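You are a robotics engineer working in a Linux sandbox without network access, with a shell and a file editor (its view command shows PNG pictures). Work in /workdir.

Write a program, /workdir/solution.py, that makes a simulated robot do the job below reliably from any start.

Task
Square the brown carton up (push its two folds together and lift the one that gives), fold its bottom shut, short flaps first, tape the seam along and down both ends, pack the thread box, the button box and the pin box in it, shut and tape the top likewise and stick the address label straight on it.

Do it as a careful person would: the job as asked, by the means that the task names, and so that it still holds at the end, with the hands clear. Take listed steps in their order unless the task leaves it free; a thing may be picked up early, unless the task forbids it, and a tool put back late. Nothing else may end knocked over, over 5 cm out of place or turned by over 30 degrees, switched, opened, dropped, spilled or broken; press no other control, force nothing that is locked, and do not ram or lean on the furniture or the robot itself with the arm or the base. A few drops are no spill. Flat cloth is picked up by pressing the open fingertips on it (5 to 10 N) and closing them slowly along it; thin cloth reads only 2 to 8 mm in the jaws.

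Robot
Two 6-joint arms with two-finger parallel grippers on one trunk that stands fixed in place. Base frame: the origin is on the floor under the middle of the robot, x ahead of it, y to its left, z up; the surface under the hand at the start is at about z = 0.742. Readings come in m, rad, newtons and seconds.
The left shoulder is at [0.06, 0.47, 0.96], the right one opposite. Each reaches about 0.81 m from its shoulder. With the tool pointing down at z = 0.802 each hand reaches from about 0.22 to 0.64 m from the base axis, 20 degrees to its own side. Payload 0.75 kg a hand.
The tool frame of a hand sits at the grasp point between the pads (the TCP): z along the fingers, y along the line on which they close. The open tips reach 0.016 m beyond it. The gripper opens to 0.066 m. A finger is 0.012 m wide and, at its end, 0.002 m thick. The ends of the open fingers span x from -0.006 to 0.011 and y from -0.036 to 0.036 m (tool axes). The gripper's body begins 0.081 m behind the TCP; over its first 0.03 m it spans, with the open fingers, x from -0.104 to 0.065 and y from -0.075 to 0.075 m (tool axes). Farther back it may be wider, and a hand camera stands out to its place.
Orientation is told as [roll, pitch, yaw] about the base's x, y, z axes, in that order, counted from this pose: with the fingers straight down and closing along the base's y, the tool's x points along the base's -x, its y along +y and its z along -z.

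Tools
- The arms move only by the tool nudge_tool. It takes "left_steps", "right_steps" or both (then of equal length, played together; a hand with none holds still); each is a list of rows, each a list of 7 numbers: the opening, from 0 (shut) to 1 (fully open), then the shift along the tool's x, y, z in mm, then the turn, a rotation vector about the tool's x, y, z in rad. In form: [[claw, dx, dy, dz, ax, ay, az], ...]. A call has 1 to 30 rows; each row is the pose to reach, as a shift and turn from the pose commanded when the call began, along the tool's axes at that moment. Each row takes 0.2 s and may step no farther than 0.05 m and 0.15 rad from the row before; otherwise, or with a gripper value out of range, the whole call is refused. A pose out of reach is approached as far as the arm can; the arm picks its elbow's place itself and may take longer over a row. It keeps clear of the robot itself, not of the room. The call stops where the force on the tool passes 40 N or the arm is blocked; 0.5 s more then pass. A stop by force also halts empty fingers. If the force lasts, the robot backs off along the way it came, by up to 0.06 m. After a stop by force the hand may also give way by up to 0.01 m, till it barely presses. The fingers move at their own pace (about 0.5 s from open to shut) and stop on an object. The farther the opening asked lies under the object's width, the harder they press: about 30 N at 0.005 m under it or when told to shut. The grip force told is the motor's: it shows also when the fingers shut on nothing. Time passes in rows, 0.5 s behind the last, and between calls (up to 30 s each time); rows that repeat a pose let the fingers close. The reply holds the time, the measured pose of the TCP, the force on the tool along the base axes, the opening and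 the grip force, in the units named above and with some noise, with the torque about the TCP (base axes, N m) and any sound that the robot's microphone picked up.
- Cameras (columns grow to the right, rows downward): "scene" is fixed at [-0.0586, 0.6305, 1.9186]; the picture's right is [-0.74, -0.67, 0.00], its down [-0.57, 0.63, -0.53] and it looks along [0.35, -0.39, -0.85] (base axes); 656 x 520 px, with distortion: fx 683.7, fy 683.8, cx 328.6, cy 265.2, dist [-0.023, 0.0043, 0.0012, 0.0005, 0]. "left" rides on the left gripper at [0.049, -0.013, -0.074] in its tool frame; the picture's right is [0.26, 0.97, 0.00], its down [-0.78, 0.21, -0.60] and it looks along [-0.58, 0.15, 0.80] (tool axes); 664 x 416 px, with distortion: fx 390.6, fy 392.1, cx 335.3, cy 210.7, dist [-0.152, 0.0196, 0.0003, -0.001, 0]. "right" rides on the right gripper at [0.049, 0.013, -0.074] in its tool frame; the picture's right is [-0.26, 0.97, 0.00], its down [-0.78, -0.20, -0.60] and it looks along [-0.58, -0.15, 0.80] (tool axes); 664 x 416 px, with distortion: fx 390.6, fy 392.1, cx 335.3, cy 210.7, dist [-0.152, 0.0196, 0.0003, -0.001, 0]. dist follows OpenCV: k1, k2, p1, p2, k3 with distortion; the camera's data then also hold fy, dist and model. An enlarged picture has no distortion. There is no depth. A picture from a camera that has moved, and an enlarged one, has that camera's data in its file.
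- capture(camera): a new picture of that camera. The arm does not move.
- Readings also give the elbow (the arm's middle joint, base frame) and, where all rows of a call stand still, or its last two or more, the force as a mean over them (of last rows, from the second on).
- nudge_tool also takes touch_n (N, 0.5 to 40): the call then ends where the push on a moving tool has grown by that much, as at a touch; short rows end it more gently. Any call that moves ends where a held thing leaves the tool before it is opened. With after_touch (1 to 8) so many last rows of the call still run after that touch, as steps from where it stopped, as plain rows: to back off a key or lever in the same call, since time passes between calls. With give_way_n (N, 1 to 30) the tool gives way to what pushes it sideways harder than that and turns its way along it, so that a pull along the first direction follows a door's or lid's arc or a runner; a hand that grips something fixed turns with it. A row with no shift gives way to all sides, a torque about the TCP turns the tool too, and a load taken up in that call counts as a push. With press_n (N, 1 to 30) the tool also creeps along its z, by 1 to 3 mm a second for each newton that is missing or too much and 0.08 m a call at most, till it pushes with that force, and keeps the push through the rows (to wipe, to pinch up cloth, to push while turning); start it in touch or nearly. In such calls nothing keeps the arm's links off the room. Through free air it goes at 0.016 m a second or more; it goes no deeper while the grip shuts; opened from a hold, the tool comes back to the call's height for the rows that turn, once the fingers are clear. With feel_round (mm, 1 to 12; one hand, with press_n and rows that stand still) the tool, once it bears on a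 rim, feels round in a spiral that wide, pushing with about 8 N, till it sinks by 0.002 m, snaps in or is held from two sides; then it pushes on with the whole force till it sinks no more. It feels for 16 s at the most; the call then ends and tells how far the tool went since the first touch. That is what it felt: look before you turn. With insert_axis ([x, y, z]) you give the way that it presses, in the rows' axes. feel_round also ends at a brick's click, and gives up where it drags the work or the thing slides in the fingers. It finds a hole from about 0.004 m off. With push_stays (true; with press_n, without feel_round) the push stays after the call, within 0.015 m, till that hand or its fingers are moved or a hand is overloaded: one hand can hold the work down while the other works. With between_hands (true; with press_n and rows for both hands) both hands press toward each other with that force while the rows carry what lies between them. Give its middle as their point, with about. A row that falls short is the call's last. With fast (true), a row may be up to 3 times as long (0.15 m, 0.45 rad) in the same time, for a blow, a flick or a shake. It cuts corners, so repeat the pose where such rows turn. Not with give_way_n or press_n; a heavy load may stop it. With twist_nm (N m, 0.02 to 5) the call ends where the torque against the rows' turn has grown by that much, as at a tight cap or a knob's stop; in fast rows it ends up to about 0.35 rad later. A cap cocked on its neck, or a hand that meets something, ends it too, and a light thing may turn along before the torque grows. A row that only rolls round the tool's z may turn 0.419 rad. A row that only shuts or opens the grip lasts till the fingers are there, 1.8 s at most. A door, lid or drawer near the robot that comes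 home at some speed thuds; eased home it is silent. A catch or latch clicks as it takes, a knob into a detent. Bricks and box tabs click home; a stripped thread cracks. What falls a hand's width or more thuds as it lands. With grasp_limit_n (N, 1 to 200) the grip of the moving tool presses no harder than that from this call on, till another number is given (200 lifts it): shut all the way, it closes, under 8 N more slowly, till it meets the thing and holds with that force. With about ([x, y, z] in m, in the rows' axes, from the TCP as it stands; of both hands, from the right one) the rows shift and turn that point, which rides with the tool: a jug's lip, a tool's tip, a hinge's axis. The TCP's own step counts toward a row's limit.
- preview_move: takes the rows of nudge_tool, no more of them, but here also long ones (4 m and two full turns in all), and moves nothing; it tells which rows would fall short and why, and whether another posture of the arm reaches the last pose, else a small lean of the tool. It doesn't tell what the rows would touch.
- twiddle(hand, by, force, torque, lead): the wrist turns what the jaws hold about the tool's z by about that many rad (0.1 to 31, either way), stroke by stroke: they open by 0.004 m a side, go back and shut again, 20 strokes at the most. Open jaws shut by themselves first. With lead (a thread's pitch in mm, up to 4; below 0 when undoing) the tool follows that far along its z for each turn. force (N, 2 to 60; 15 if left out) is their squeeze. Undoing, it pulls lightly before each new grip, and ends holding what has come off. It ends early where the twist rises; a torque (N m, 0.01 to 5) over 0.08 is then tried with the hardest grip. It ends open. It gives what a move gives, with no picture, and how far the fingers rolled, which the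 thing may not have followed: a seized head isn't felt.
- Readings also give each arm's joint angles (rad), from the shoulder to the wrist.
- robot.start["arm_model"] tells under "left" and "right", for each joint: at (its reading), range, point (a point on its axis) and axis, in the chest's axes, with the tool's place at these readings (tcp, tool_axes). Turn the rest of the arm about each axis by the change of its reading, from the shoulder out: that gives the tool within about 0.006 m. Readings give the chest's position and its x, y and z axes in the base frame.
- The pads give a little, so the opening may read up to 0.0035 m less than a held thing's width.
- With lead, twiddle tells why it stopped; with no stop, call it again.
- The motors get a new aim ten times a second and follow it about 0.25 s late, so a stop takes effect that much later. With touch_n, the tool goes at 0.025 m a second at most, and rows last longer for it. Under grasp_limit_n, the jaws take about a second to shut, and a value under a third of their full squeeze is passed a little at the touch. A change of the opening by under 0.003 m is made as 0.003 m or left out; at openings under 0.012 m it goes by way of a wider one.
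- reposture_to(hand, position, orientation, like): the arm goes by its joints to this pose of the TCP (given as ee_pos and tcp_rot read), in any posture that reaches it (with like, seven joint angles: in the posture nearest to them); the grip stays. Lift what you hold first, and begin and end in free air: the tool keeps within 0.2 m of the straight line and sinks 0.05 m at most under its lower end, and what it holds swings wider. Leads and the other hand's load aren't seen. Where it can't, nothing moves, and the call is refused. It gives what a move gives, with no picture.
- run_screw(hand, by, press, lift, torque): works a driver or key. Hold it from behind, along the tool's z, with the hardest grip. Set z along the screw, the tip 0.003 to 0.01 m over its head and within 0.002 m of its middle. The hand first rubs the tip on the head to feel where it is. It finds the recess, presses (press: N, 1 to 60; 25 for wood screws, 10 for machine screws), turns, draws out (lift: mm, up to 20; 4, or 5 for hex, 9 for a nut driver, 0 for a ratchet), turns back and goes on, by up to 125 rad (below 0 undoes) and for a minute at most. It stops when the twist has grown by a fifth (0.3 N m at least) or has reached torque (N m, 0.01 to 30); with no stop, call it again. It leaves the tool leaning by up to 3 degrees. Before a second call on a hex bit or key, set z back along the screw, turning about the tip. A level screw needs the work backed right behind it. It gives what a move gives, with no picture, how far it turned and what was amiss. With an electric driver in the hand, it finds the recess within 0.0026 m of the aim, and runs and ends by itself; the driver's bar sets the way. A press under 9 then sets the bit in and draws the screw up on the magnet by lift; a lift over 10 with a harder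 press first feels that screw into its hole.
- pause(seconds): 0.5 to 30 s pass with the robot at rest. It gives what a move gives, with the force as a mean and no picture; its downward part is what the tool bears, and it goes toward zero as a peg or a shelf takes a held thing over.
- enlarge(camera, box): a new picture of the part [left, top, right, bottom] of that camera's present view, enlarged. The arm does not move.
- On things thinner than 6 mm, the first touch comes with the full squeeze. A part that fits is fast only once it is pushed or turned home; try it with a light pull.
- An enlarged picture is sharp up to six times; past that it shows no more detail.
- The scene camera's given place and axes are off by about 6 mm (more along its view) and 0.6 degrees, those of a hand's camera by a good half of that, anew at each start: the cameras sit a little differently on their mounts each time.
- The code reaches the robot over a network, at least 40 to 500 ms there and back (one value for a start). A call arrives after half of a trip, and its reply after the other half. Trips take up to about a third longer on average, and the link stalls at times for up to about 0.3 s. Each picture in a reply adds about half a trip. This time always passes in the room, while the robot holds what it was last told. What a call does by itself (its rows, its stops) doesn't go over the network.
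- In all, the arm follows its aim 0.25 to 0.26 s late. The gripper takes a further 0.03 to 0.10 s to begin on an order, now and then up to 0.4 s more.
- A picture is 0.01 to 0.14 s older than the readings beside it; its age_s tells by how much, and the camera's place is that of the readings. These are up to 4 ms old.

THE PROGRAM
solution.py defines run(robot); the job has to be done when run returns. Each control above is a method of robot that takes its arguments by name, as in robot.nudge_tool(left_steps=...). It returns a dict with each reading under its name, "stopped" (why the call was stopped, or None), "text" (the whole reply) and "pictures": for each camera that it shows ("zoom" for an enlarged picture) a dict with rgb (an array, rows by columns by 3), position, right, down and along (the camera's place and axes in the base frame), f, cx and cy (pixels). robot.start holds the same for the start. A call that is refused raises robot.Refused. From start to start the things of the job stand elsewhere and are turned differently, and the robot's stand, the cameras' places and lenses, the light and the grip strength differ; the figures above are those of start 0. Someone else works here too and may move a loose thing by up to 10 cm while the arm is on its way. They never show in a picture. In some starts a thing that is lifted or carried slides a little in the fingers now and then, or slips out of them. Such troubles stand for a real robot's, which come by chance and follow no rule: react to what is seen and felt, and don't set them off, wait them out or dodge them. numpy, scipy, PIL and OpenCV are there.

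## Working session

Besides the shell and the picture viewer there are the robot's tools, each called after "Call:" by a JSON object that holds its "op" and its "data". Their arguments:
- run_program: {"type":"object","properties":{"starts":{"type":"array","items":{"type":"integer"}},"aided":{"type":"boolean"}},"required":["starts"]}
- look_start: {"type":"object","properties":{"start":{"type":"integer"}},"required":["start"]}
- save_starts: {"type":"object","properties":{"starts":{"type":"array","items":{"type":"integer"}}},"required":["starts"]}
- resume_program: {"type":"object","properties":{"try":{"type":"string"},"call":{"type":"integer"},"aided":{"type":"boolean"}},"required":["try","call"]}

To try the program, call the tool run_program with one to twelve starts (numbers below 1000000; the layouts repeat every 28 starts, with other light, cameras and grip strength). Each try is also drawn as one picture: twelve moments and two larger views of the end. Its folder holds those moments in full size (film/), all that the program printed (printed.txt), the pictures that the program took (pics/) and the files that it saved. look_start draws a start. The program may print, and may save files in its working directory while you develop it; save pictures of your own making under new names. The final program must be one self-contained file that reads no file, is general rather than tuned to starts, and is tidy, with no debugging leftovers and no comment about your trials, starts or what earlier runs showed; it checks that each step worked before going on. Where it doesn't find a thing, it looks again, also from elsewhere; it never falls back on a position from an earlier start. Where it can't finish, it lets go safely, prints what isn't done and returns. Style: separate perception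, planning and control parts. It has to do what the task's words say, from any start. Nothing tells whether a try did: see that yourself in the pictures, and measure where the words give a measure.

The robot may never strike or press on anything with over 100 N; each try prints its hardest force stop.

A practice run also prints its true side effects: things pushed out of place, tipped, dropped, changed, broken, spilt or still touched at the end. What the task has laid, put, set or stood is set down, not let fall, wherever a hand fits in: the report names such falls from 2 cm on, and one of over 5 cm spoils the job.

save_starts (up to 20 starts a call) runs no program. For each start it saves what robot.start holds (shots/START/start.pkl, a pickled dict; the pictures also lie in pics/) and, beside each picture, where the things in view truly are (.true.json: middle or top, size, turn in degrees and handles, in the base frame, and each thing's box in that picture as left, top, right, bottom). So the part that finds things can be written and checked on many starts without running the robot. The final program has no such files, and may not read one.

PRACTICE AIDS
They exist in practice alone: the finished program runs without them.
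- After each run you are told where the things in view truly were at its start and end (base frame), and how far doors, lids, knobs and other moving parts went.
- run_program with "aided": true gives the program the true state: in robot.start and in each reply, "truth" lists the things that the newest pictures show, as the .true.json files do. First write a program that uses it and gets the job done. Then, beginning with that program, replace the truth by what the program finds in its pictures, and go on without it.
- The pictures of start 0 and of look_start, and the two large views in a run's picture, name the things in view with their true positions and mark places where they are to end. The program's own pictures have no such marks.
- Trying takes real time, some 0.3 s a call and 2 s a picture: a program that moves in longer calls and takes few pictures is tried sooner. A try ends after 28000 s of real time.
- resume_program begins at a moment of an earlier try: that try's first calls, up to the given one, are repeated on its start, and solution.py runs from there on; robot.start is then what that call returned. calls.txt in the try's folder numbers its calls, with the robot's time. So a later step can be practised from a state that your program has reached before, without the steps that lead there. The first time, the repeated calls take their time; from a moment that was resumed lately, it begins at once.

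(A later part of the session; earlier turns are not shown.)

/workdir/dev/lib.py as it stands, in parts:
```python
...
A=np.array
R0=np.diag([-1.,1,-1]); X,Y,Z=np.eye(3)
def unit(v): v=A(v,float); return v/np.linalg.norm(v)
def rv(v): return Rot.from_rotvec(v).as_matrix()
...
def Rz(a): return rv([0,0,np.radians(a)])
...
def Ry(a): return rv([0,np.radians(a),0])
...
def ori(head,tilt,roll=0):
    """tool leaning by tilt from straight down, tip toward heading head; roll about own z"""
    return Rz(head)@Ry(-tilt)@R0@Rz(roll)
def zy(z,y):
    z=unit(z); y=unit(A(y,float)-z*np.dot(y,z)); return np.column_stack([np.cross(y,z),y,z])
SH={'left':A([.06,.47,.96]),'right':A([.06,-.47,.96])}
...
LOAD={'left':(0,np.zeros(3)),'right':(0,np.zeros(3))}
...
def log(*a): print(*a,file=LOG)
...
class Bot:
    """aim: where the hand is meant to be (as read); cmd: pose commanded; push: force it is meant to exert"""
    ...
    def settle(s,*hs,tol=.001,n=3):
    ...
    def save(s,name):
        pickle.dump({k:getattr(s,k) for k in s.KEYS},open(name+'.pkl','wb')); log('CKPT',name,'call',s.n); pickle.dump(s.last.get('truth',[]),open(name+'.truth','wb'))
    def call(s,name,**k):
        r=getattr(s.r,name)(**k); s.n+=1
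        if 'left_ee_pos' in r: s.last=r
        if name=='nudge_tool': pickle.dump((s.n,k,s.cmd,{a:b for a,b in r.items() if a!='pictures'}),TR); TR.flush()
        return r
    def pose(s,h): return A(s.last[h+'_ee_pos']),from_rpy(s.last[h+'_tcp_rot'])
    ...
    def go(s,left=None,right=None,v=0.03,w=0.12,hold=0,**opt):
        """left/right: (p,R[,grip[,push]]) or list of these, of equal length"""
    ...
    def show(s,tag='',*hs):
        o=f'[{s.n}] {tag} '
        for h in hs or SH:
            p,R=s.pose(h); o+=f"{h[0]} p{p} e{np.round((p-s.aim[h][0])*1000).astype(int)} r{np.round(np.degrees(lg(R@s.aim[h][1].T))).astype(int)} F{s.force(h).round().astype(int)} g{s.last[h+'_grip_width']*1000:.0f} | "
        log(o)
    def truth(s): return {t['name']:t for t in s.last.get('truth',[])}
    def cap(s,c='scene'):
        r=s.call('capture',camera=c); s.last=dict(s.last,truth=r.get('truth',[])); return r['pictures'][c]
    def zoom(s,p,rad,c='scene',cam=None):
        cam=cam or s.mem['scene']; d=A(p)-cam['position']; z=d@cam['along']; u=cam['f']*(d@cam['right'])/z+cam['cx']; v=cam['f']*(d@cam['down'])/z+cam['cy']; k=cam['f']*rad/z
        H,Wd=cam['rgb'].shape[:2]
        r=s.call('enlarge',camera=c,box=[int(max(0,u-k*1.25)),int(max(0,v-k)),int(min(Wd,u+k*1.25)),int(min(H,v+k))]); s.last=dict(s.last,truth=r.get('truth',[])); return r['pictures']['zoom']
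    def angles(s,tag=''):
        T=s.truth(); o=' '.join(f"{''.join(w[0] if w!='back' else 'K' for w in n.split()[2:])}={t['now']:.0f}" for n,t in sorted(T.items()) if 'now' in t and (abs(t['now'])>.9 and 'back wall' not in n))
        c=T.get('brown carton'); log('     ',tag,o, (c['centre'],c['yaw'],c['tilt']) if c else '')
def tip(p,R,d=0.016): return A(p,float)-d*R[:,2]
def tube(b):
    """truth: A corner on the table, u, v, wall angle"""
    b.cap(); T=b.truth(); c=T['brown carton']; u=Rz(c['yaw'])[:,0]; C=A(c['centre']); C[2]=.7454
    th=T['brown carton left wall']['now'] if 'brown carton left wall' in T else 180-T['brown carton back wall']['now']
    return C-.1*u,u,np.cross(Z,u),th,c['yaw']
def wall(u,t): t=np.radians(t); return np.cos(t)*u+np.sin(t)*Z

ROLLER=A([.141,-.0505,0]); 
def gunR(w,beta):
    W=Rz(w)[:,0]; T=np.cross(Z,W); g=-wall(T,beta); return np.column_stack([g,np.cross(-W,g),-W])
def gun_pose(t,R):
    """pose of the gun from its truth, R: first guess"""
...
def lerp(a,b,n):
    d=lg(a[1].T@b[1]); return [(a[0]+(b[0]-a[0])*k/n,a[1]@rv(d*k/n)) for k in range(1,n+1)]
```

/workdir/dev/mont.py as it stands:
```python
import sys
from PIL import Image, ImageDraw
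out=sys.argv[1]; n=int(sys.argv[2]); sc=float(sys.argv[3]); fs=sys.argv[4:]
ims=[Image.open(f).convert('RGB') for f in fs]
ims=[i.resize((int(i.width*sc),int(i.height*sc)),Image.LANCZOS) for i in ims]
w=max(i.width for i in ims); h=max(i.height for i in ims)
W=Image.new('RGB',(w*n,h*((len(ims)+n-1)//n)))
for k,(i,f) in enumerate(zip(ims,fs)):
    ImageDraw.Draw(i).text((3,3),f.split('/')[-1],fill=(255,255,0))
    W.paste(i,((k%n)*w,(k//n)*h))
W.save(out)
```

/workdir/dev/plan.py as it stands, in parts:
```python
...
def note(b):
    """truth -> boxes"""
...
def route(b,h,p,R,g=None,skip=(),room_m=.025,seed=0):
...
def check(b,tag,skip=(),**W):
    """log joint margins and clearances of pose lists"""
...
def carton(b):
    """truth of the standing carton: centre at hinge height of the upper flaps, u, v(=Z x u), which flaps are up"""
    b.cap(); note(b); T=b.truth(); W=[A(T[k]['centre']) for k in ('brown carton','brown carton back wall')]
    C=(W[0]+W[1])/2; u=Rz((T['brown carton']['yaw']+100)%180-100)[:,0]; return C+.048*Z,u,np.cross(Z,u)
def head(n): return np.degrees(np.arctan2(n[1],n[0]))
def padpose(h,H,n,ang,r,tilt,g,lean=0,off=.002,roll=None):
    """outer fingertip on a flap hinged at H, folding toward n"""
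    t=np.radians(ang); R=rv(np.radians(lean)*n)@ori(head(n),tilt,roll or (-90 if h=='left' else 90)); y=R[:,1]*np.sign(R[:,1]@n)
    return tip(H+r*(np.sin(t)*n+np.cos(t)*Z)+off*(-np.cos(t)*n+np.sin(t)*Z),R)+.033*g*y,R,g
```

```bash
cd /workdir
cat > dev/steps.py <<'EOF'
from plan import *
def st(b,tag,pic=False,rad=.17):
    b.zoom(A([.43,0,.88]),rad) if pic else b.cap(); b.show(tag); b.angles(); note(b)
FAKE=os.getcwd()=='/tmp/fake'
def frame(b):
    if FAKE and 'C' in b.mem: return b.mem['C']
    return carton(b)
def stand_up(b,C,yaw):
    a,u,v,th,_=tube(b); note(b)
    if FAKE: a,u,v,th=A([.4647,.18,.7454]),-Y,X,83
    roof=a+.05*u+.14*wall(u,th); R=zy(v,Z); G=tip(roof-.033*v,R)
    route(b,'left',G-.11*v,R,.5); b.settle('left')
    b.go(left=(G,R),v=.02); b.go(left=(G,R,0),hold=3); b.go(left=(G+.07*Z,R),v=.02)
    u=Rz(yaw)[:,0]; v=np.cross(Z,u); R2=zy(-Z,v); G2=tip(C+.07*v-.033*u+.151*Z,R2)
    P=lerp((G+.07*Z,R),(G2+.025*Z,R2),2); b.go(left=[(P[0][0]+.03*Z,P[0][1]),P[1]]); b.settle('left')
    b.go(left=(G2+.005*Z,R2),v=.01)
    b.go(left=(None,None,.4),hold=3); b.go(left=[(G2+.04*Z,rv(-.25*v)@R2),(G2+.11*Z,rv(-.5*v)@R2)])
    b.mem['C']=(C+.167*Z,u,v)
def short_flaps(b,end='bottom'):
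    C,u,v=frame(b); N={'left':u,'right':-u}; LEAN={'left':0,'right':-11}
    SK=[f'brown carton {h} {end} flap' for h in SH]
    def at(h,ang,r,tilt,g,F=0):
        t=np.radians(ang); n=N[h]
        return (*padpose(h,C-.1017*n-.004*Z+.02*v,n,ang,r,tilt,g,LEAN[h]),F*(np.cos(t)*n-np.sin(t)*Z))
    def both(L,**k):
        W={h:[at(h,*a) for a in L] for h in SH}; check(b,str(L[-1]),SK,**W); b.go(**W,**k)
    for h in SH: route(b,h,*at(h,-10,.1,22,.7)[:3])
    b.settle('left','right'); both([(-16,.055,22,.7)]); st(b,'ready')
    both([(0,.053,22,.7),(20,.053,22,.7,3),(45,.052,22,.7,4)],v=.01); st(b,'45')
    both([(70,.05,22,.5,4),(90,.046,22,.2,4),(115,.042,20,0,5),(135,.04,15,0,5),(160,.036,12,0,6)],v=.01); b.call('pause',seconds=15); st(b,'deep',1)
    both([(135,.04,15,0,3),(110,.04,20,0,0),(80,.04,22,0),(45,.06,22,0),(20,.11,22,0)]); st(b,'back',1)
def long_flaps(b,end='bottom'):
    C,u,v=frame(b); N={'left':-v,'right':v}; LEAN={'left':-22,'right':0}
    SK=[f'brown carton {h} {end} flap' for h in ('front','back','left','right')]
    def at(h,ang,r,tilt,g,F=0):
        t=np.radians(ang); n=N[h]
        return (*padpose(h,C-.0717*n,n,ang,r,tilt,g,LEAN[h]),F*(np.cos(t)*n-np.sin(t)*Z))
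    def both(L,**k):
        W={h:[at(h,*a) for a in L] for h in SH}; check(b,str(L[-1]),SK,**W); b.go(**W,**k)
    for h in SH: route(b,h,*at(h,-10,.095,30,.7)[:3])
    b.settle('left','right'); both([(-16,.052,30,.7)]); st(b,'ready')
    both([(0,.05,30,.7),(25,.05,30,.7,4)],v=.01); st(b,'25',1); both([(45,.05,35,.5,5)],v=.01); st(b,'45')
    both([(70,.048,38,.3,5),(92,.045,38,.1,6)],v=.01); b.call('pause',seconds=12); st(b,'90',1)
    both([(70,.048,38,.1,2),(40,.05,35,.1,0),(10,.08,35,.1)]); st(b,'back',1)
EOF
cat > solution.py <<'EOF'
import sys; sys.path.insert(0,'/workdir/dev')
from steps import *
def run(robot):
    b=Bot(robot,'/workdir/runs/021_start15/rest.pkl')
    b.go(left=(b.aim['left'][0]+[0,.04,.16],None),right=(b.aim['right'][0]+[0,-.1,.1],None))
    stand_up(b,A([.43,-.02,.742]),-32); st(b,'stand'); b.save('stand')
    short_flaps(b); b.save('short'); long_flaps(b); b.save('long')
EOF
python3 dev/fake.py 15 2>&1 | tail -3;  grep check /tmp/fake/log.txt | cut -c1-130
```

```text
    if q1 is None or (q1<LO).any() or (q1>HI).any(): raise RuntimeError(f'{h} goal unreachable {p} {q1}')
                                                     ^^^^^^^^^^^^^^^^^^^^^^^^^^^^^^^^^^^^^^^^^^^^^^^^^^^^
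RuntimeError: right goal unreachable [ 0.5278 -0.0628  1.0262] None
```

```bash
cd /workdir && python3 - <<'EOF'
s=open('dev/plan.py').read()
s=s[:s.index('def padpose')]+'''def within(h,T,R,off=(0,0,.016),reach=.583):
    """leans R about the tool point off, which is at T, till the wrist is in reach"""
    for i in range(60):
        a=-R@(A(off)+[0,0,.2]); w=T+a-SH[h]
        if np.linalg.norm(w)<=reach: break
        R=rv(unit(np.cross(w,a))*.015)@R
    return R
def padpose(h,H,n,ang,r,tilt,g,lean=0,off=.002,roll=None):
    """outer fingertip on a flap hinged at H, folding toward n"""
    t=np.radians(ang); R=rv(np.radians(lean)*n)@ori(head(n),tilt,roll or (-90 if h=='left' else 90)); o=A([.003,-.033*g*np.sign(R[:,1]@n),.016])
    T=H+r*(np.sin(t)*n+np.cos(t)*Z)+off*(-np.cos(t)*n+np.sin(t)*Z); R=within(h,T,R,o)
    return T-R@o,R,g
'''
open('dev/plan.py','w').write(s)
EOF
sed -i 's/at(h,-10,.1,22,.7)/at(h,-12,.088,22,.7)/' dev/steps.py; python3 dev/fake.py 15 2>&1 | tail -3;  grep check /tmp/fake/log.txt | cut -c1-130
```

```text
dry run ok
   check (-16, 0.055, 22, 0.7) left margin 0.91 pitch 1.03 [(111, 'arm'), (202, 'back bottom flap'), (209, 'front bottom flap')]
   check (-16, 0.055, 22, 0.7) right margin 0.47 pitch 1.29 [(111, 'arm'), (149, 'poster'), (200, 'back top flap')]
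   check (45, 0.052, 22, 0.7, 4) left margin 0.74 pitch 1.05 [(13, 'arm'), (186, 'back bottom flap'), (187, 'back wall')]
   check (45, 0.052, 22, 0.7, 4) right margin 0.45 pitch 1.32 [(13, 'arm'), (158, 'poster'), (185, 'back wall')]
   check (160, 0.036, 12, 0, 6) left margin 0.69 pitch 0.91 [(4, 'arm'), (116, 'back bottom flap'), (124, 'back wall')]
   check (160, 0.036, 12, 0, 6) right margin 0.33 pitch 1.24 [(4, 'arm'), (115, 'back top flap'), (115, 'back wall')]
   check (20, 0.11, 22, 0) left margin 0.69 pitch 0.92 [(37, 'arm'), (121, 'back bottom flap'), (125, 'back wall')]
   check (20, 0.11, 22, 0) right margin 0.34 pitch 1.27 [(37, 'arm'), (120, 'back wall'), (121, 'back top flap')]
   check (-16, 0.052, 30, 0.7) left margin 0.46 pitch 1.43 [(92, 'arm'), (130, 'poster'), (200, 'back wall')]
   check (-16, 0.052, 30, 0.7) right margin 1.01 pitch 0.78 [(92, 'arm'), (201, 'label feeder'), (204, 'back wall')]
   check (25, 0.05, 30, 0.7, 4) left margin 0.44 pitch 1.4 [(22, 'arm'), (136, 'poster'), (195, 'back wall')]
   check (25, 0.05, 30, 0.7, 4) right margin 0.89 pitch 0.8 [(22, 'arm'), (198, 'back wall'), (209, 'label feeder')]
   check (45, 0.05, 35, 0.5, 5) left margin 0.39 pitch 1.41 [(13, 'arm'), (142, 'poster'), (186, 'back wall')]
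   check (45, 0.05, 35, 0.5, 5) right margin 0.9 pitch 0.66 [(15, 'arm'), (188, 'back wall'), (198, 'front wall')]
   check (92, 0.045, 38, 0.1, 6) left margin 0.32 pitch 1.39 [(18, 'arm'), (139, 'poster'), (149, 'back wall')]
   check (92, 0.045, 38, 0.1, 6) right margin 0.86 pitch 0.45 [(21, 'arm'), (151, 'back wall'), (154, 'label feeder')]
   check (10, 0.08, 35, 0.1) left margin 0.35 pitch 1.41 [(37, 'arm'), (131, 'poster'), (167, 'back wall')]
   check (10, 0.08, 35, 0.1) right margin 0.89 pitch 0.5 [(37, 'arm'), (169, 'back wall'), (169, 'label feeder')]
```

Call:
{"op": "resume_program", "data": {"try": "021_start15", "call": 115, "aided": true}}

```text
start 15: the program ran to its end; ended at 200 s after 50 calls; force stops 0; side effects: none; picture: runs/036_start15/film.png
truly, at the start (base frame, m): brown carton middle [0.463, 0.07, 0.744], turned -90.0 degrees; thread box middle [0.415, 0.301, 0.757], turned -29.0 degrees; brown carton inside top [0.421, 0.07, 0.815], turned -90.0 degrees; button box middle [0.637, 0.262, 0.756], turned -46.0 degrees; pin box middle [0.379, 0.451, 0.753], turned -121.0 degrees; address label middle [0.354, -0.325, 0.815], turned -98.0 degrees; brown carton back bottom flap middle [0.378, -0.07, 0.753], turned to 0.0 degrees (shut 90.0, open 0.0); brown carton left bottom flap middle [0.383, 0.1, 0.75], turned to 0.0 degrees (shut 90.0, open 0.0); brown carton front bottom flap middle [0.379, 0.07, 0.744], turned to 0.0 degrees (shut 90.0, open 0.0); brown carton back wall middle [0.462, -0.07, 0.753], turned to 178.0 degrees (shut 90.0, open 0.0); brown carton left wall middle [0.463, 0.1, 0.75], turned to 2.0 degrees (shut 90.0, open 0.0); brown carton left top flap middle [0.543, 0.099, 0.75], turned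 to 0.0 degrees (shut 90.0, open 0.0); brown carton back top flap middle [0.546, -0.071, 0.753], turned to 0.0 degrees (shut 90.0, open 0.0); brown carton front top flap middle [0.547, 0.069, 0.744], turned to 0.0 degrees (shut 90.0, open 0.0); label feeder middle [0.386, -0.329, 0.777], turned -98.0 degrees
truly, at the end (base frame, m): brown carton middle [0.384, -0.081, 0.861], turned -33.0 degrees; thread box middle [0.413, 0.309, 0.757], turned -27.0 degrees; button box middle [0.637, 0.262, 0.756], turned -46.0 degrees; pin box middle [0.379, 0.451, 0.753], turned -121.0 degrees; address label middle [0.354, -0.325, 0.815], turned -98.0 degrees; brown carton back bottom flap middle [0.448, 0.015, 0.931], turned to 53.1 degrees (shut 90.0, open 0.0); brown carton front bottom flap middle [0.399, -0.058, 0.932], turned to 50.0 degrees (shut 90.0, open 0.0); brown carton left bottom flap middle [0.368, 0.015, 0.907], turned to 87.3 degrees (shut 90.0, open 0.0); brown carton right bottom flap middle [0.48, -0.056, 0.907], turned to 87.5 degrees (shut 90.0, open 0.0); brown carton back wall middle [0.464, 0.039, 0.861], turned to 90.8 degrees (shut 90.0, open 0.0); brown carton left wall middle [0.339, 0.035, 0.861], turned to 89.2 degrees (shut 90.0, open 0.0); brown carton right wall middle [0.51, -0.076, 0.861], turned to 89.2 degrees (shut 90.0, open 0.0); brown carton back top flap middle [0.463, 0.038, 0.777], turned to 1.4 degrees (shut 90.0, open 0.0); brown carton front top flap middle [0.385, -0.08, 0.777], turned to 1.5 degrees (shut 90.0, open 0.0); brown carton left top flap middle [0.339, 0.035, 0.781], turned to 0.0 degrees (shut 90.0, open 0.0); brown carton right top flap middle [0.51, -0.076, 0.781], turned to -0.0 degrees (shut 90.0, open 0.0)
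truly, parts that move: brown carton back bottom flap turns from 90 (shut) to 0 (open) degrees: 0 at the start, -3.5 to 90.3 on the way, 53.1 at the end; brown carton left bottom flap turns from 90 (shut) to 0 (open) degrees: 0 at the start, 0 to 143 on the way, 87.3 at the end; brown carton front bottom flap turns from 90 (shut) to 0 (open) degrees: 0 at the start, -3.4 to 85.8 on the way, 50 at the end; brown carton back wall turns from 90 (shut) to 0 (open) degrees: 178 at the start, 90.8 to 178 on the way, 90.8 at the end; brown carton left wall turns from 90 (shut) to 0 (open) degrees: 2 at the start, 2 to 89.2 on the way, 89.2 at the end; brown carton left top flap turns from 90 (shut) to 0 (open) degrees: 0 at the start, 0 to 0 on the way, 0 at the end; brown carton back top flap turns from 90 (shut) to 0 (open) degrees: 0 at the start, -0.4 to 2.3 on the way, 1.4 at the end; brown carton front top flap turns from 90 (shut) to 0 (open) degrees: 0 at the start, -0.4 to 2.5 on the way, 1.5 at the end
```

```bash
cd /workdir && dev/L 230 | grep -v check; dev/V 5 0.45 zoom
```

```text
/workdir/runs/036_start15
[133] stand l p[0.4384 0.0565 1.0141] e[-1  0 -5] r[0 0 0] F[ 11 -13   2] g27 | r p[ 0.4658 -0.2065  1.0007] e[-2  1  6] r[0 0 0] F[ 2  1 -1] g0 | 
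       ftf=1 lw=79 rw=79 ([0.378, -0.075, 0.861], -31.0, 90)
CKPT stand call 133
[141] ready l p[0.3497 0.0506 0.9807] e[ 1 -1  0] r[0 0 0] F[ 1 -2  4] g46 | r p[ 0.5198 -0.0608  0.9837] e[1 0 5] r[ 0 -1  0] F[-12  -8  -2] g46 | 
       ftf=1 lw=79 rw=79 ([0.378, -0.075, 0.861], -31.0, 90)
[143] 45 l p[0.3871 0.0219 0.9705] e[-7 -3  4] r[ 0  0 -1] F[-10   9   5] g46 | r p[ 0.4854 -0.042   0.9683] e[ 9 -9  3] r[ 0 -1 -1] F[ 8 -1  8] g47 | 
       Kbf=-4 fbf=-3 ftf=1 lbf=38 lw=82 rbf=38 rw=82 ([0.377, -0.079, 0.861], -33.0, 90)
[146] deep l p[0.364  0.0465 0.8947] e[5 1 7] r[ 0 -1  0] F[10 -7  1] g0 | r p[ 0.5089 -0.0421  0.8931] e[-3 10  5] r[1 0 0] F[-4  6  6] g0 | 
       Kbf=-2 Ktf=2 fbf=-2 lbf=143 lw=88 rbf=144 rw=88 ([0.387, -0.076, 0.861], -30.0, 90)
[148] back l p[0.3749 0.0373 1.0215] e[-1  2 -2] r[0 0 0] F[ 0 -1 -6] g0 | r p[ 0.4952 -0.0432  1.0241] e[1 1 0] r[0 0 0] F[ 4  3 -4] g0 | 
       Kbf=-2 fbf=-2 ftf=1 lbf=86 lw=88 rbf=88 rw=88 ([0.385, -0.078, 0.861], -31.0, 90)
CKPT short call 148
[156] ready l p[0.469  0.0485 0.9848] e[0 0 0] r[0 0 0] F[ 2 -1  5] g46 | r p[ 0.3889 -0.0834  0.9837] e[2 1 0] r[0 0 0] F[0 1 4] g46 | 
       Kbf=-2 fbf=-2 ftf=1 lbf=86 lw=88 rbf=88 rw=88 ([0.385, -0.078, 0.861], -31.0, 90)
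[158] 25 l p[0.4646 0.0306 0.9838] e[13 12  2] r[0 0 1] F[-8 16  1] g46 | r p[ 0.4059 -0.0544  0.9803] e[ 1 -1  0] r[ 0  0 -1] F[-11 -13   1] g46 | 
       Kbf=14 fbf=21 lbf=87 lw=88 rbf=87 rw=88 ([0.388, -0.076, 0.861], -32.0, 90)
[160] 45 l p[0.4585 0.0205 0.9724] e[11  9  4] r[ 0 -1  1] F[-7 13  3] g33 | r p[ 0.4105 -0.0453  0.9683] e[2 2 0] r[0 0 0] F[1 1 6] g34 | 
       Kbf=34 fbf=46 ftf=2 lbf=88 lw=88 rbf=87 rw=88 ([0.384, -0.08, 0.861], -34.0, 90)
[163] 90 l p[0.4449 0.0098 0.9298] e[ 0 -2  7] r[-1 -1  0] F[ 1 -3 11] g4 | r p[ 0.4091 -0.0459  0.9239] e[0 2 0] r[ 0 -1  0] F[1 1 6] g5 | 
       Kbf=90 ftf=2 lbf=90 lw=88 rbf=90 rw=88 ([0.384, -0.082, 0.861], -33.0, 90)
[165] back l p[0.4581 0.044  0.9996] e[-3  4 -2] r[0 1 0] F[ 1 -2 -5] g6 | r p[ 0.3901 -0.0748  1.0041] e[-2  1  1] r[ 0  0 -1] F[ 1  2 -6] g6 | 
       Kbf=53 Ktf=1 ftf=2 lbf=87 lw=89 rbf=88 rw=89 ([0.384, -0.081, 0.861], -33.0, 90)
CKPT long call 165
```

View /workdir/view/a.png

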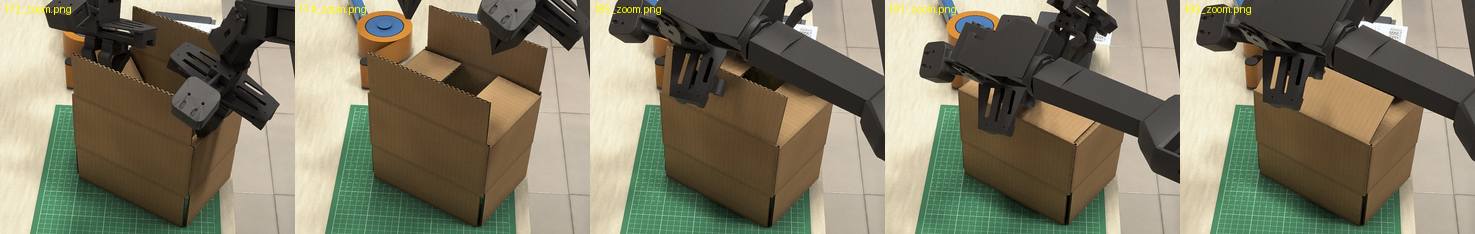

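```bash
cd /workdir
cat runs/024_start15/solution.py | tail -14; cut -c1-200 runs/024_start15/log.txt | head -24; cd /tmp/fake; python3 -c "
import sys; sys.path.insert(0,'/workdir/dev')
from lib import *
m=pickle.load(open('/workdir/runs/025_start15/press.pkl','rb'))['mem']; print(m['gR'],m['gp'])
print([t for t in pickle.load(open('/workdir/runs/036_start15/long.truth','rb')) if 'gun' in t['name']])"
```

```text
import sys; sys.path.insert(0,'/workdir/dev')
from lib import *
def run(robot):
    b=Bot(robot); G=A([.583,-.398,.769]); Rg=Rz(109)
    def gun(tag):
        b.cap(); t=b.truth().get('blue tape gun'); b.show(tag,'right'); log('     ',t and {k:t[k] for k in ('centre','yaw','tilt','handles')},b.last['right_finger_force'],b.last['right_wrist_torque'])
    R=ori(109,20,180); P=G+Rg@[-.062,-.0175,0]; P[2]=.764
    b.go(left=([.4,.25,.95],R0),right=([.45,-.4,1.0],R0)); b.goq('right',P-.09*R[:,2],R,.8); b.cap('right'); b.go(right=(P,R)); b.settle('right'); gun('at'); b.cap('right')
    b.go(right=(None,None,0),hold=4); gun('shut'); p,R=b.pose('right'); t=b.truth()['blue tape gun']; G=A(t['centre']); Rg=Rz(t['yaw'])
    b.mem['gR']=R.T@Rg; b.mem['gp']=R.T@(G+Rg@ROLLER-p); LOAD['right']=(.35,R.T@(G+Rg@[.02,0,0]-p)); b.mem['load']=LOAD['right']
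    b.by('right',.05*Z,v=.01); gun('up'); b.by('right',.1*Z,v=.02); gun('up'); b.by('right',-.03*Z,v=.02); gun('down'); b.zoom(G+.1*Z,.2)
    def at(P,w,beta): R=gunR(w,beta)@b.mem['gR'].T; return P-R@b.mem['gp'],R
    b.goq('right',*at(A([.53,-.12,.86]),60,80)); gun('vert'); b.zoom([.5,-.12,.93],.2); log(b.q('right')); b.save('gun')
[10] at r p[ 0.6173 -0.4498  0.7622] e[-2  1 -2] r[0 1 0] F[ 1 -1 -5] g53 | 
      {'centre': [0.583, -0.398, 0.769], 'yaw': 109.0, 'tilt': 0, 'handles': [[0.63, -0.481, 0.769]]} 0.2 [-0.13, -0.18, 0.01]
[13] shut r p[ 0.6177 -0.4498  0.7632] e[-2  1 -1] r[0 0 0] F[12  0 -1] g22 | 
      {'centre': [0.584, -0.397, 0.769], 'yaw': 106.0, 'tilt': 0, 'handles': [[0.627, -0.482, 0.769]]} 31.5 [-0.12, 0.03, 0.13]
[15] up r p[ 0.6186 -0.4489  0.8109] e[-1  2 -3] r[0 0 0] F[ 10  -1 -10] g22 | 
      {'centre': [0.585, -0.394, 0.803], 'yaw': 105.0, 'tilt': 14, 'handles': [[0.626, -0.477, 0.826]]} 32.0 [-0.13, -0.38, -0.03]
[17] up r p[ 0.6186 -0.4496  0.9073] e[-1  1 -7] r[0 1 0] F[-4  1 -8] g22 | 
      {'centre': [0.585, -0.395, 0.885], 'yaw': 105.0, 'tilt': 29, 'handles': [[0.623, -0.47, 0.93]]} 32.0 [-0.32, -0.38, -0.07]
[19] down r p[ 0.6168 -0.4489  0.8809] e[-3  2 -3] r[0 0 0] F[31 -3 -6] g22 | 
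      {'centre': [0.584, -0.395, 0.859], 'yaw': 105.0, 'tilt': 29, 'handles': [[0.622, -0.469, 0.904]]} 31.9 [-0.18, -0.01, 0.1]
[23] vert r p[ 0.5296 -0.1111  1.0596] e[-1  3 -4] r[1 2 0] F[13  8 -7] g22 | 
      {'centre': [0.547, -0.107, 1.003], 'yaw': 44.0, 'tilt': 112, 'handles': [[0.505, -0.124, 1.086]]} 31.8 [-0.01, 0.19, -0.24]
[ 0.513  0.265  1.665 -1.635 -0.426  1.26 ]
CKPT gun call 24
[[ 0.753   0.049   0.6562]
 [ 0.0721 -0.9974 -0.0082]
 [ 0.654   0.0535 -0.7546]] [0.1635 0.0568 0.1197]
[]
```

```bash
cd /workdir && cat >> dev/steps.py <<'EOF'
GR=A([[.753,.049,.6562],[.0721,-.9974,-.0082],[.654,.0535,-.7546]]); GR=rv(lg(GR)); GP=A([.1635,.0568,.1197])
GUNBALLS=A([[0,0,0,.03],[-.009,.025,0,.03],[-.05,.02,0,.035],[-.104,.058,0,.062],[-.18,.035,0,.03],[-.27,.033,0,.022]])
def gun_at(b,P,w,beta): R=gunR(w,beta)@b.mem['gR'].T; return P-R@b.mem['gp'],R
def hold_gun(b,gR,gp):
    b.mem['gR'],b.mem['gp']=gR,gp; LOAD['right']=(.45,gp+gR@[-.11,.05,0]); b.mem['heldright']=np.c_[gp+GUNBALLS[:,:3]@gR.T,GUNBALLS[:,3]]
def gun_state(b,tag,learn=False):
    b.cap(); T=b.truth(); t=T.get('blue tape gun'); b.show(tag); p,R=b.pose('right'); b.angles()
    if t and not FAKE:
        P,Q=gun_pose(t,R@b.mem['gR']); C,u,v=b.mem['C']
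        log('      roller uvz',(A([u,v,Z])@(P-C)*1000).round(),'inhand',np.degrees(lg(b.mem['gR'].T@R.T@Q)).round(0),'axis',np.degrees(A([u,Z])@Q[:,2]).round(),'beta',np.degrees(np.arctan2(-Q[2,0],Q[:,0]@u)).round(),[(k,x['centre'],x.get('size')) for k,x in T.items() if 'tape' in k and 'gun' not in k])
        if learn: hold_gun(b,R.T@Q,R.T@(P-p))
def take_gun(b,G,yaw):
    R=ori(yaw,20,180); P=G+Rz(yaw)@[-.062,-.0175,0]; P[2]=.764
    route(b,'right',P-.09*R[:,2],R,.8); b.go(right=(P,R)); b.settle('right'); b.go(right=(None,None,0),hold=4); b.mem['gunhome']=(P,R)
    LOAD['right']=(.45,A([.08,0,.05])); b.by('right',.05*Z,v=.01); b.by('right',.09*Z,v=.02); hold_gun(b,GR,GP); b.mem['boxes'].pop('blue tape gun',0)
EOF
cd /tmp/fake; python3 -c "
import sys; sys.path.insert(0,'/workdir/dev')
from steps import *
class b: mem={}
hold_gun(b,GR,GP)
C=A([.424,-.021,.909]); u=Rz(-33)[:,0]
print(ikp('right',A([.6186,-.4496,.9]),ori(109,20,180)))
for s,z,be in ((.15,-.04,85),(.116,-.045,85),(.116,0,80),(.1,.015,75),(0,.015,55),(-.1,.015,35),(-.116,-.045,35),(-.116,-.045,60),(-.116,-.045,80)):
    p,R=gun_at(b,C+s*u+z*Z,57,be); print(s,z,be,p,ikp('right',p,R),np.linalg.norm(p-.2*R[:,2]-SH['right']).round(3))
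"
```

```text
[-0.0761  0.9843  0.5481  0.3244  1.7433  1.1976]
0.15 -0.04 85 [ 0.579  -0.102   1.0774] [ 0.5446  0.4711  1.0779  0.3328  0.7768 -0.6523] 0.548
0.116 -0.045 85 [ 0.5505 -0.0835  1.0724] [ 0.6091  0.415   1.1847  0.2829  0.7089 -0.5843] 0.533
0.116 0 80 [ 0.5352 -0.0736  1.1187] [ 0.6678  0.3796  1.0939  0.1197  0.7917 -0.476 ] 0.546
0.1 0.015 75 [ 0.5065 -0.0549  1.1334] [ 0.7626  0.3331  1.1273 -0.059   0.7779 -0.3554] 0.541
0 0.015 55 [0.3631 0.0382 1.1166] [ 1.2318  0.3285  1.2661 -0.8732  0.8672  0.2722] 0.521
-0.1 0.015 35 [0.2283 0.1258 1.0765] [ 1.5877  0.6627  0.9651 -1.2329  1.2369  0.3703] 0.562
-0.116 -0.045 35 [0.2148 0.1345 1.0165] [ 1.6122  0.7385  1.0302 -1.2806  1.2165  0.5206] 0.554
-0.116 -0.045 60 [0.2802 0.0921 1.0631] [ 1.4138  0.4494  1.2326 -0.9365  0.9348  0.5266] 0.526
-0.116 -0.045 80 [0.3407 0.0528 1.0737] [ 1.1803  0.3138  1.3446 -0.4878  0.7016  0.3273] 0.509
```

```bash
cd /workdir && cat >> dev/steps.py <<'EOF'
def hold_both(b,s=-.04,F=9):
    C,u,v=b.mem['C']; R=ori(head(u),45,0); P=tip(C+s*u+.003*Z,R)
    route(b,'left',P+.06*Z,R,1.); b.settle('left'); b.go(left=[(P+.03*Z,R,1,0*Z),(P,R,1,-5*Z),(P,R,1,-F*Z)],v=.01)
EOF
cat > solution.py <<'EOF'
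import sys; sys.path.insert(0,'/workdir/dev')
from steps import *
def run(robot):
    b=Bot(robot,'/workdir/runs/036_start15/long.pkl'); C,u,v=b.mem['C']=carton(b); w=head(v)
    route(b,'left',A([.35,.2,1.03]),R0); take_gun(b,A([.583,-.398,.769]),109)
    def at(s,z,be,F=(0,0)): return (*gun_at(b,C+s*u+z*Z,w,be),0,F[0]*u+F[1]*Z)
    route(b,'right',*at(.16,-.02,85)[:2]); hold_both(b); b.settle('right'); C,u,v=b.mem['C']=carton(b); gun_state(b,'ready',1)
    b.go(right=at(.135,-.045,85)); b.settle('right'); gun_state(b,'near',1); b.save('near')
    cam=b.cap('left')
    def look(): b.zoom(C+.06*u,.12)
    b.go(right=[at(.115,-.045,85),at(.115,-.045,85,(-5,0))],v=.005); gun_state(b,'wall'); look(); b.call('pause',seconds=1)
    b.go(right=at(.115,-.02,85,(-5,0)),v=.005); gun_state(b,'up'); look()
    b.go(right=[at(.115,0,85,(-5,0)),at(.111,.011,85,(-4,-4)),at(.1,.015,85,(0,-7))],v=.005); gun_state(b,'edge'); look()
    b.go(right=at(.05,.015,85,(0,-8)),v=.005); gun_state(b,'top'); look(); b.cap('left'); b.save('top')
EOF
python3 dev/fake.py 15 2>&1 | tail -3
```

```text
dry run ok
```

Call:
{"op": "resume_program", "data": {"try": "036_start15", "call": 165, "aided": true}}

```text
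start 15: the program ran to its end; ended at 249 s after 40 calls; force stops 0; side effects: pc carton back bottom is still touched; pc carton front bottom is still touched; picture: runs/037_start15/film.png
truly, at the start (base frame, m): brown carton middle [0.463, 0.07, 0.744], turned -90.0 degrees; thread box middle [0.415, 0.301, 0.757], turned -29.0 degrees; brown carton inside top [0.421, 0.07, 0.815], turned -90.0 degrees; button box middle [0.637, 0.262, 0.756], turned -46.0 degrees; pin box middle [0.379, 0.451, 0.753], turned -121.0 degrees; address label middle [0.354, -0.325, 0.815], turned -98.0 degrees; brown carton back bottom flap middle [0.378, -0.07, 0.753], turned to 0.0 degrees (shut 90.0, open 0.0); brown carton left bottom flap middle [0.383, 0.1, 0.75], turned to 0.0 degrees (shut 90.0, open 0.0); brown carton front bottom flap middle [0.379, 0.07, 0.744], turned to 0.0 degrees (shut 90.0, open 0.0); brown carton back wall middle [0.462, -0.07, 0.753], turned to 178.0 degrees (shut 90.0, open 0.0); brown carton left wall middle [0.463, 0.1, 0.75], turned to 2.0 degrees (shut 90.0, open 0.0); brown carton left top flap middle [0.543, 0.099, 0.75], turned to 0.0 degrees (shut 90.0, open 0.0); brown carton back top flap middle [0.546, -0.071, 0.753], turned to 0.0 degrees (shut 90.0, open 0.0); brown carton front top flap middle [0.547, 0.069, 0.744], turned to 0.0 degrees (shut 90.0, open 0.0); label feeder middle [0.386, -0.329, 0.777], turned -98.0 degrees
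truly, at the end (base frame, m): brown carton middle [0.385, -0.08, 0.861], turned -33.0 degrees; thread box middle [0.413, 0.309, 0.757], turned -27.0 degrees; brown carton inside top [0.424, -0.02, 0.903], turned -33.0 degrees; button box middle [0.637, 0.262, 0.756], turned -46.0 degrees; pin box middle [0.379, 0.451, 0.753], turned -121.0 degrees; address label middle [0.354, -0.325, 0.815], turned -98.0 degrees; brown carton left bottom flap middle [0.369, 0.015, 0.905], turned to 89.8 degrees (shut 90.0, open 0.0); brown carton front bottom flap middle [0.404, -0.05, 0.912], turned to 85.9 degrees (shut 90.0, open 0.0); brown carton back bottom flap middle [0.445, 0.01, 0.909], turned to 90.1 degrees (shut 90.0, open 0.0); brown carton left wall middle [0.339, 0.035, 0.861], turned to 89.2 degrees (shut 90.0, open 0.0); brown carton back wall middle [0.464, 0.04, 0.861], turned to 90.8 degrees (shut 90.0, open 0.0); brown carton right bottom flap middle [0.48, -0.056, 0.905], turned to 89.8 degrees (shut 90.0, open 0.0); brown carton left top flap middle [0.339, 0.035, 0.781], turned to 0.0 degrees (shut 90.0, open 0.0); brown carton right wall middle [0.51, -0.075, 0.861], turned to 89.2 degrees (shut 90.0, open 0.0); brown carton back top flap middle [0.463, 0.039, 0.777], turned to 2.0 degrees (shut 90.0, open 0.0); brown carton right top flap middle [0.51, -0.076, 0.781], turned to -0.0 degrees (shut 90.0, open 0.0)
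truly, parts that move: brown carton back bottom flap turns from 90 (shut) to 0 (open) degrees: 0 at the start, -3.5 to 90.3 on the way, 90.1 at the end; brown carton left bottom flap turns from 90 (shut) to 0 (open) degrees: 0 at the start, 0 to 143 on the way, 89.8 at the end; brown carton front bottom flap turns from 90 (shut) to 0 (open) degrees: 0 at the start, -3.4 to 85.9 on the way, 85.9 at the end; brown carton back wall turns from 90 (shut) to 0 (open) degrees: 178 at the start, 90.8 to 178 on the way, 90.8 at the end; brown carton left wall turns from 90 (shut) to 0 (open) degrees: 2 at the start, 2 to 89.2 on the way, 89.2 at the end; brown carton left top flap turns from 90 (shut) to 0 (open) degrees: 0 at the start, 0 to 0 on the way, 0 at the end; brown carton back top flap turns from 90 (shut) to 0 (open) degrees: 0 at the start, -0.4 to 2.3 on the way, 2 at the end; brown carton front top flap turns from 90 (shut) to 0 (open) degrees: 0 at the start, 0 to 2.5 on the way, 1 at the end
```

```bash
cd /workdir && dev/L 200 | grep -v check; dev/V 3 0.7 'zoom|left'
```

```text
/workdir/runs/037_start15
   ! 176 ['stopped in row 5 (right hand): the held thing left the tool; the commanded pose is now the measured one']
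[186] ready l p[0.3764 0.003  0.928 ] e[-5 -4  5] r[-1  0  0] F[-2  2 13] g66 | r p[ 0.5872 -0.1055  1.0969] e[ 0  2 -1] r[0 0 0] F[10  5  0] g0 | 
       Kbf=90 Ktf=2 fbf=86 ftf=1 lbf=90 lw=89 rbf=90 rw=89 ([0.385, -0.08, 0.861], -33.0, 90)
[190] near l p[0.3764 0.003  0.928 ] e[-5 -4  5] r[-1  0  0] F[ 0  0 12] g66 | r p[ 0.5661 -0.0928  1.0721] e[-1  0  0] r[0 1 0] F[9 6 1] g0 | 
       Kbf=90 Ktf=2 fbf=86 ftf=1 lbf=90 lw=89 rbf=90 rw=89 ([0.385, -0.08, 0.861], -33.0, 90)
CKPT near call 190
[193] wall l p[0.3764 0.0031 0.928 ] e[-5 -4  5] r[-1  0  0] F[-1  0 14] g66 | r p[ 0.531  -0.061   1.0709] e[-19  21  -2] r[1 1 2] F[12  9  0] g0 | 
       Kbf=90 Ktf=2 fbf=86 ftf=1 lbf=90 lw=89 rbf=90 rw=89 ([0.385, -0.08, 0.861], -33.0, 90)
[197] up l p[0.3765 0.0031 0.928 ] e[-4 -4  5] r[-1  0  0] F[-2  0 13] g66 | r p[ 0.5294 -0.0617  1.0965] e[-21  20  -1] r[0 0 2] F[-2 -2 -6] g0 | 
       Kbf=90 Ktf=2 fbf=86 ftf=1 lbf=90 lw=89 rbf=90 rw=89 ([0.385, -0.08, 0.861], -33.0, 90)
[200] edge l p[0.3765 0.0031 0.928 ] e[-4 -4  5] r[-1  0  0] F[-1  0 13] g66 | r p[ 0.5368 -0.075   1.1193] e[ -1  -1 -13] r[-1  1  0] F[15 12  5] g0 | 
       Kbf=90 Ktf=2 fbf=86 ftf=1 lbf=90 lw=89 rbf=90 rw=89 ([0.385, -0.08, 0.861], -33.0, 90)
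[203] top l p[0.3766 0.0031 0.928 ] e[-4 -4  5] r[-1  0  0] F[-1  0 13] g66 | r p[ 0.4959 -0.0461  1.1179] e[  0   0 -15] r[-1  1  0] F[14 12  6] g0 | 
       Kbf=90 Ktf=2 fbf=86 ftf=1 lbf=90 lw=89 rbf=90 rw=89 ([0.385, -0.08, 0.861], -33.0, 90)
CKPT top call 205
```

View /workdir/view/a.png

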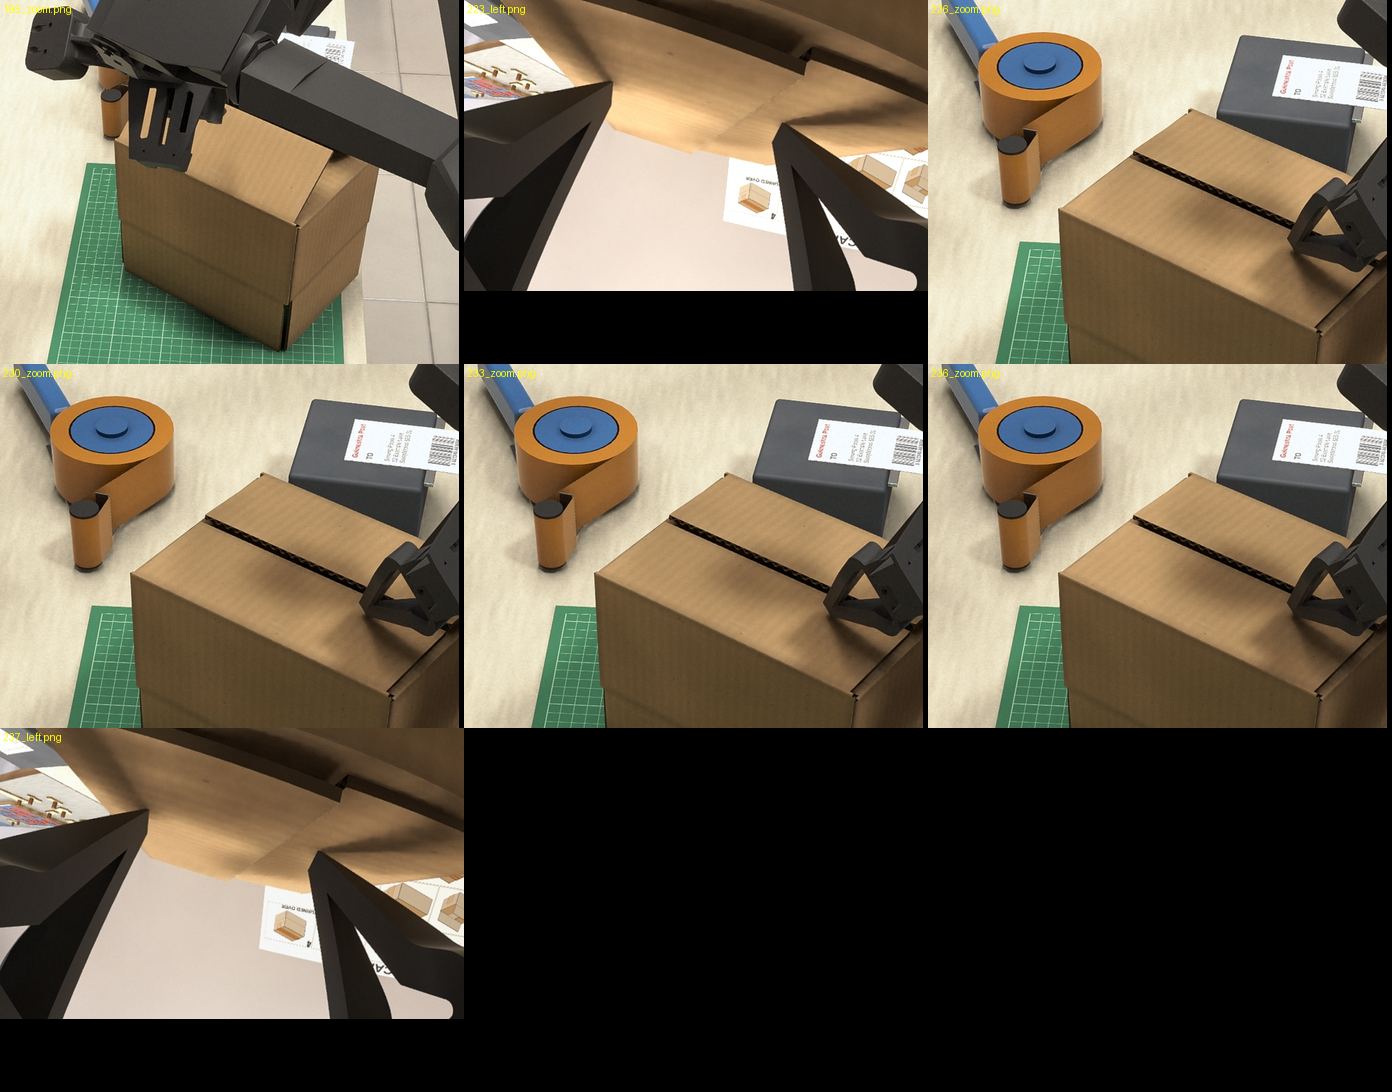

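```bash
cd /workdir && cat > dev/T <<'EOF'
#!/usr/bin/env python3
import pickle,sys,glob
h,a,b=sys.argv[1],int(sys.argv[2]),int(sys.argv[3]); f=open(sorted(glob.glob('/workdir/runs/*'))[-1]+'/trace.pkl','rb')
while True:
    try: n,k,c,r=pickle.load(f)
    except EOFError: break
    if a<=n<=b: print(n,len(k.get(h+'_steps',[])),r['time_s'],r[h+'_ee_pos'],r[h+'_tcp_rot'],r[h+'_contact_force'],r[h+'_grip_width'],r[h+'_finger_force'],[(t['centre'],t['yaw'],t['tilt']) for t in r.get('truth',[]) if len(sys.argv)>4 and sys.argv[4] in t['name']],r['stopped'] or '')
EOF
chmod +x dev/T; dev/T right 168 178 gun; python3 dev/mont.py view/a.png 3 0.7 runs/037_start15/film/0[7-9]*.png runs/037_start15/film/1*.png; ls runs/037_start15/film
```

```text
168 16 208.1 [0.6106, -0.2522, 0.9446] [0.349, 0.136, -0.925] [-17.0, -5.8, -2.8] 0.0528 0.0 [([0.583, -0.398, 0.769], 109.0, 0)] 
169 15 211.7 [0.6299, -0.4789, 0.8498] [0.009, 0.353, -1.238] [-19.6, 2.3, 1.0] 0.0528 0.1 [([0.583, -0.398, 0.769], 109.0, 0)] 
170 3 212.8 [0.6211, -0.4442, 0.7664] [0.009, 0.358, -1.23] [-6.1, 0.8, 3.0] 0.0528 0.0 [([0.583, -0.398, 0.769], 109.0, 0)] 
171 1 213.6 [0.6193, -0.4482, 0.7601] [-0.007, 0.347, -1.255] [5.6, 0.0, 2.3] 0.0528 0.1 [([0.583, -0.398, 0.769], 109.0, 0)] 
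172 1 214.4 [0.6204, -0.4533, 0.7649] [0.002, 0.356, -1.237] [-1.2, 0.0, -3.4] 0.0528 0.1 [([0.583, -0.398, 0.769], 109.0, 0)] 
173 1 215.2 [0.6205, -0.4516, 0.7629] [0.0, 0.346, -1.244] [25.0, -2.6, -6.1] 0.0528 0.1 [([0.583, -0.398, 0.769], 109.0, 0)] 
174 5 217.0 [0.6196, -0.4522, 0.7629] [0.0, 0.342, -1.243] [23.2, -1.5, -0.4] 0.0218 31.4 [([0.585, -0.397, 0.769], 107.0, 0)] 
175 5 218.5 [0.618, -0.4512, 0.8092] [-0.009, 0.351, -1.244] [5.2, 0.7, -10.3] 0.0218 31.8 [([0.584, -0.393, 0.801], 105.0, 13)] 
176 5 220.7 [0.6184, -0.4495, 0.9003] [-0.004, 0.359, -1.246] [-9.4, 0.7, -0.8] 0.0 26.3 [([0.634, -0.396, 0.769], 116.0, 0)] stopped in row 5 (right hand): the held thing left the tool; the commanded pose is now the measured one
177 19 225.2 [0.5877, -0.1111, 1.1086] [-0.292, -0.852, 1.202] [11.2, 5.2, 2.0] 0.0 25.7 [] 
178 0 228.5 [0.5875, -0.1111, 1.1098] [-0.291, -0.854, 1.204] [10.3, 5.3, 0.5] 0.0 25.7 [] 
00_91s.png
01_109s.png
02_122s.png
03_138s.png
04_167s.png
05_198s.png
06_200s.png
07_225s.png
08_235s.png
09_239s.png
10_246s.png
11_249s.png
```

```bash
cd /workdir && cat > solution.py <<'EOF'
import sys; sys.path.insert(0,'/workdir/dev')
from steps import *
def run(robot):
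    b=Bot(robot); b.go(left=([.4,.25,.95],R0),right=([.4,-.25,1.0],R0)); b.cap(); note(b)
    def gun(tag):
        t=b.truth().get('blue tape gun')
        if not t: b.cap(); t=b.truth().get('blue tape gun')
        p,R=b.pose('right'); P,Q=gun_pose(t,Rz(t['yaw'])@Ry(t['tilt']))
        log(tag,'z %.3f'%p[2],'tilt',t['tilt'],'yaw',t['yaw'],'tcp in gun',((Q.T@(p-P)+ROLLER)*1000).round(),'w %.1f'%(b.last['right_grip_width']*1000)); return t
    for g,tilt in ((-.048,34),(-.055,30),(-.062,20),(-.044,34)):
        b.cap(); t=b.truth()['blue tape gun']; G=A(t['centre']); yaw=t['yaw']; log('---',g,tilt,G,yaw)
        R=ori(yaw,tilt,180); P=G+Rz(yaw)@[g,-.0175,0]; P[2]=.764
        route(b,'right',P+.07*Z,R,.6); b.go(right=(P+.02*Z,R)); b.settle('right'); b.go(right=(P,R),v=.01); gun('at'); b.go(right=(None,None,0),hold=4); gun('shut')
        LOAD['right']=(.45,A([.05,0,.03]))
        for z in (.02,.04,.06,.09,.12): b.go(right=(P+z*Z,R),v=.005); gun('up')
        b.zoom(G+.1*Z,.14); b.call('pause',seconds=10); gun('10 s')
        b.go(right=(P+.06*Z,R),v=.01); b.go(right=(P,R),v=.005); gun('down'); LOAD['right']=(0,np.zeros(3)); b.go(right=(P,R,.6),hold=3); b.go(right=[(P+.07*Z,R),(A([.45,-.4,.95]),R)])
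EOF
python3 dev/fake.py 15 2>&1 | tail -3
```

```text
    if q2 is None or (q2<LO).any() or (q2>HI).any(): raise RuntimeError(f'{h} unreachable row {i}/{len(path[h])} {p} {q2}')
                                                     ^^^^^^^^^^^^^^^^^^^^^^^^^^^^^^^^^^^^^^^^^^^^^^^^^^^^^^^^^^^^^^^^^^^^^^
RuntimeError: right unreachable row 0/2 [ 0.6152 -0.4377  0.774 ] [-0.1235  1.2346  0.5475  0.5275  1.6373  1.0762]
```

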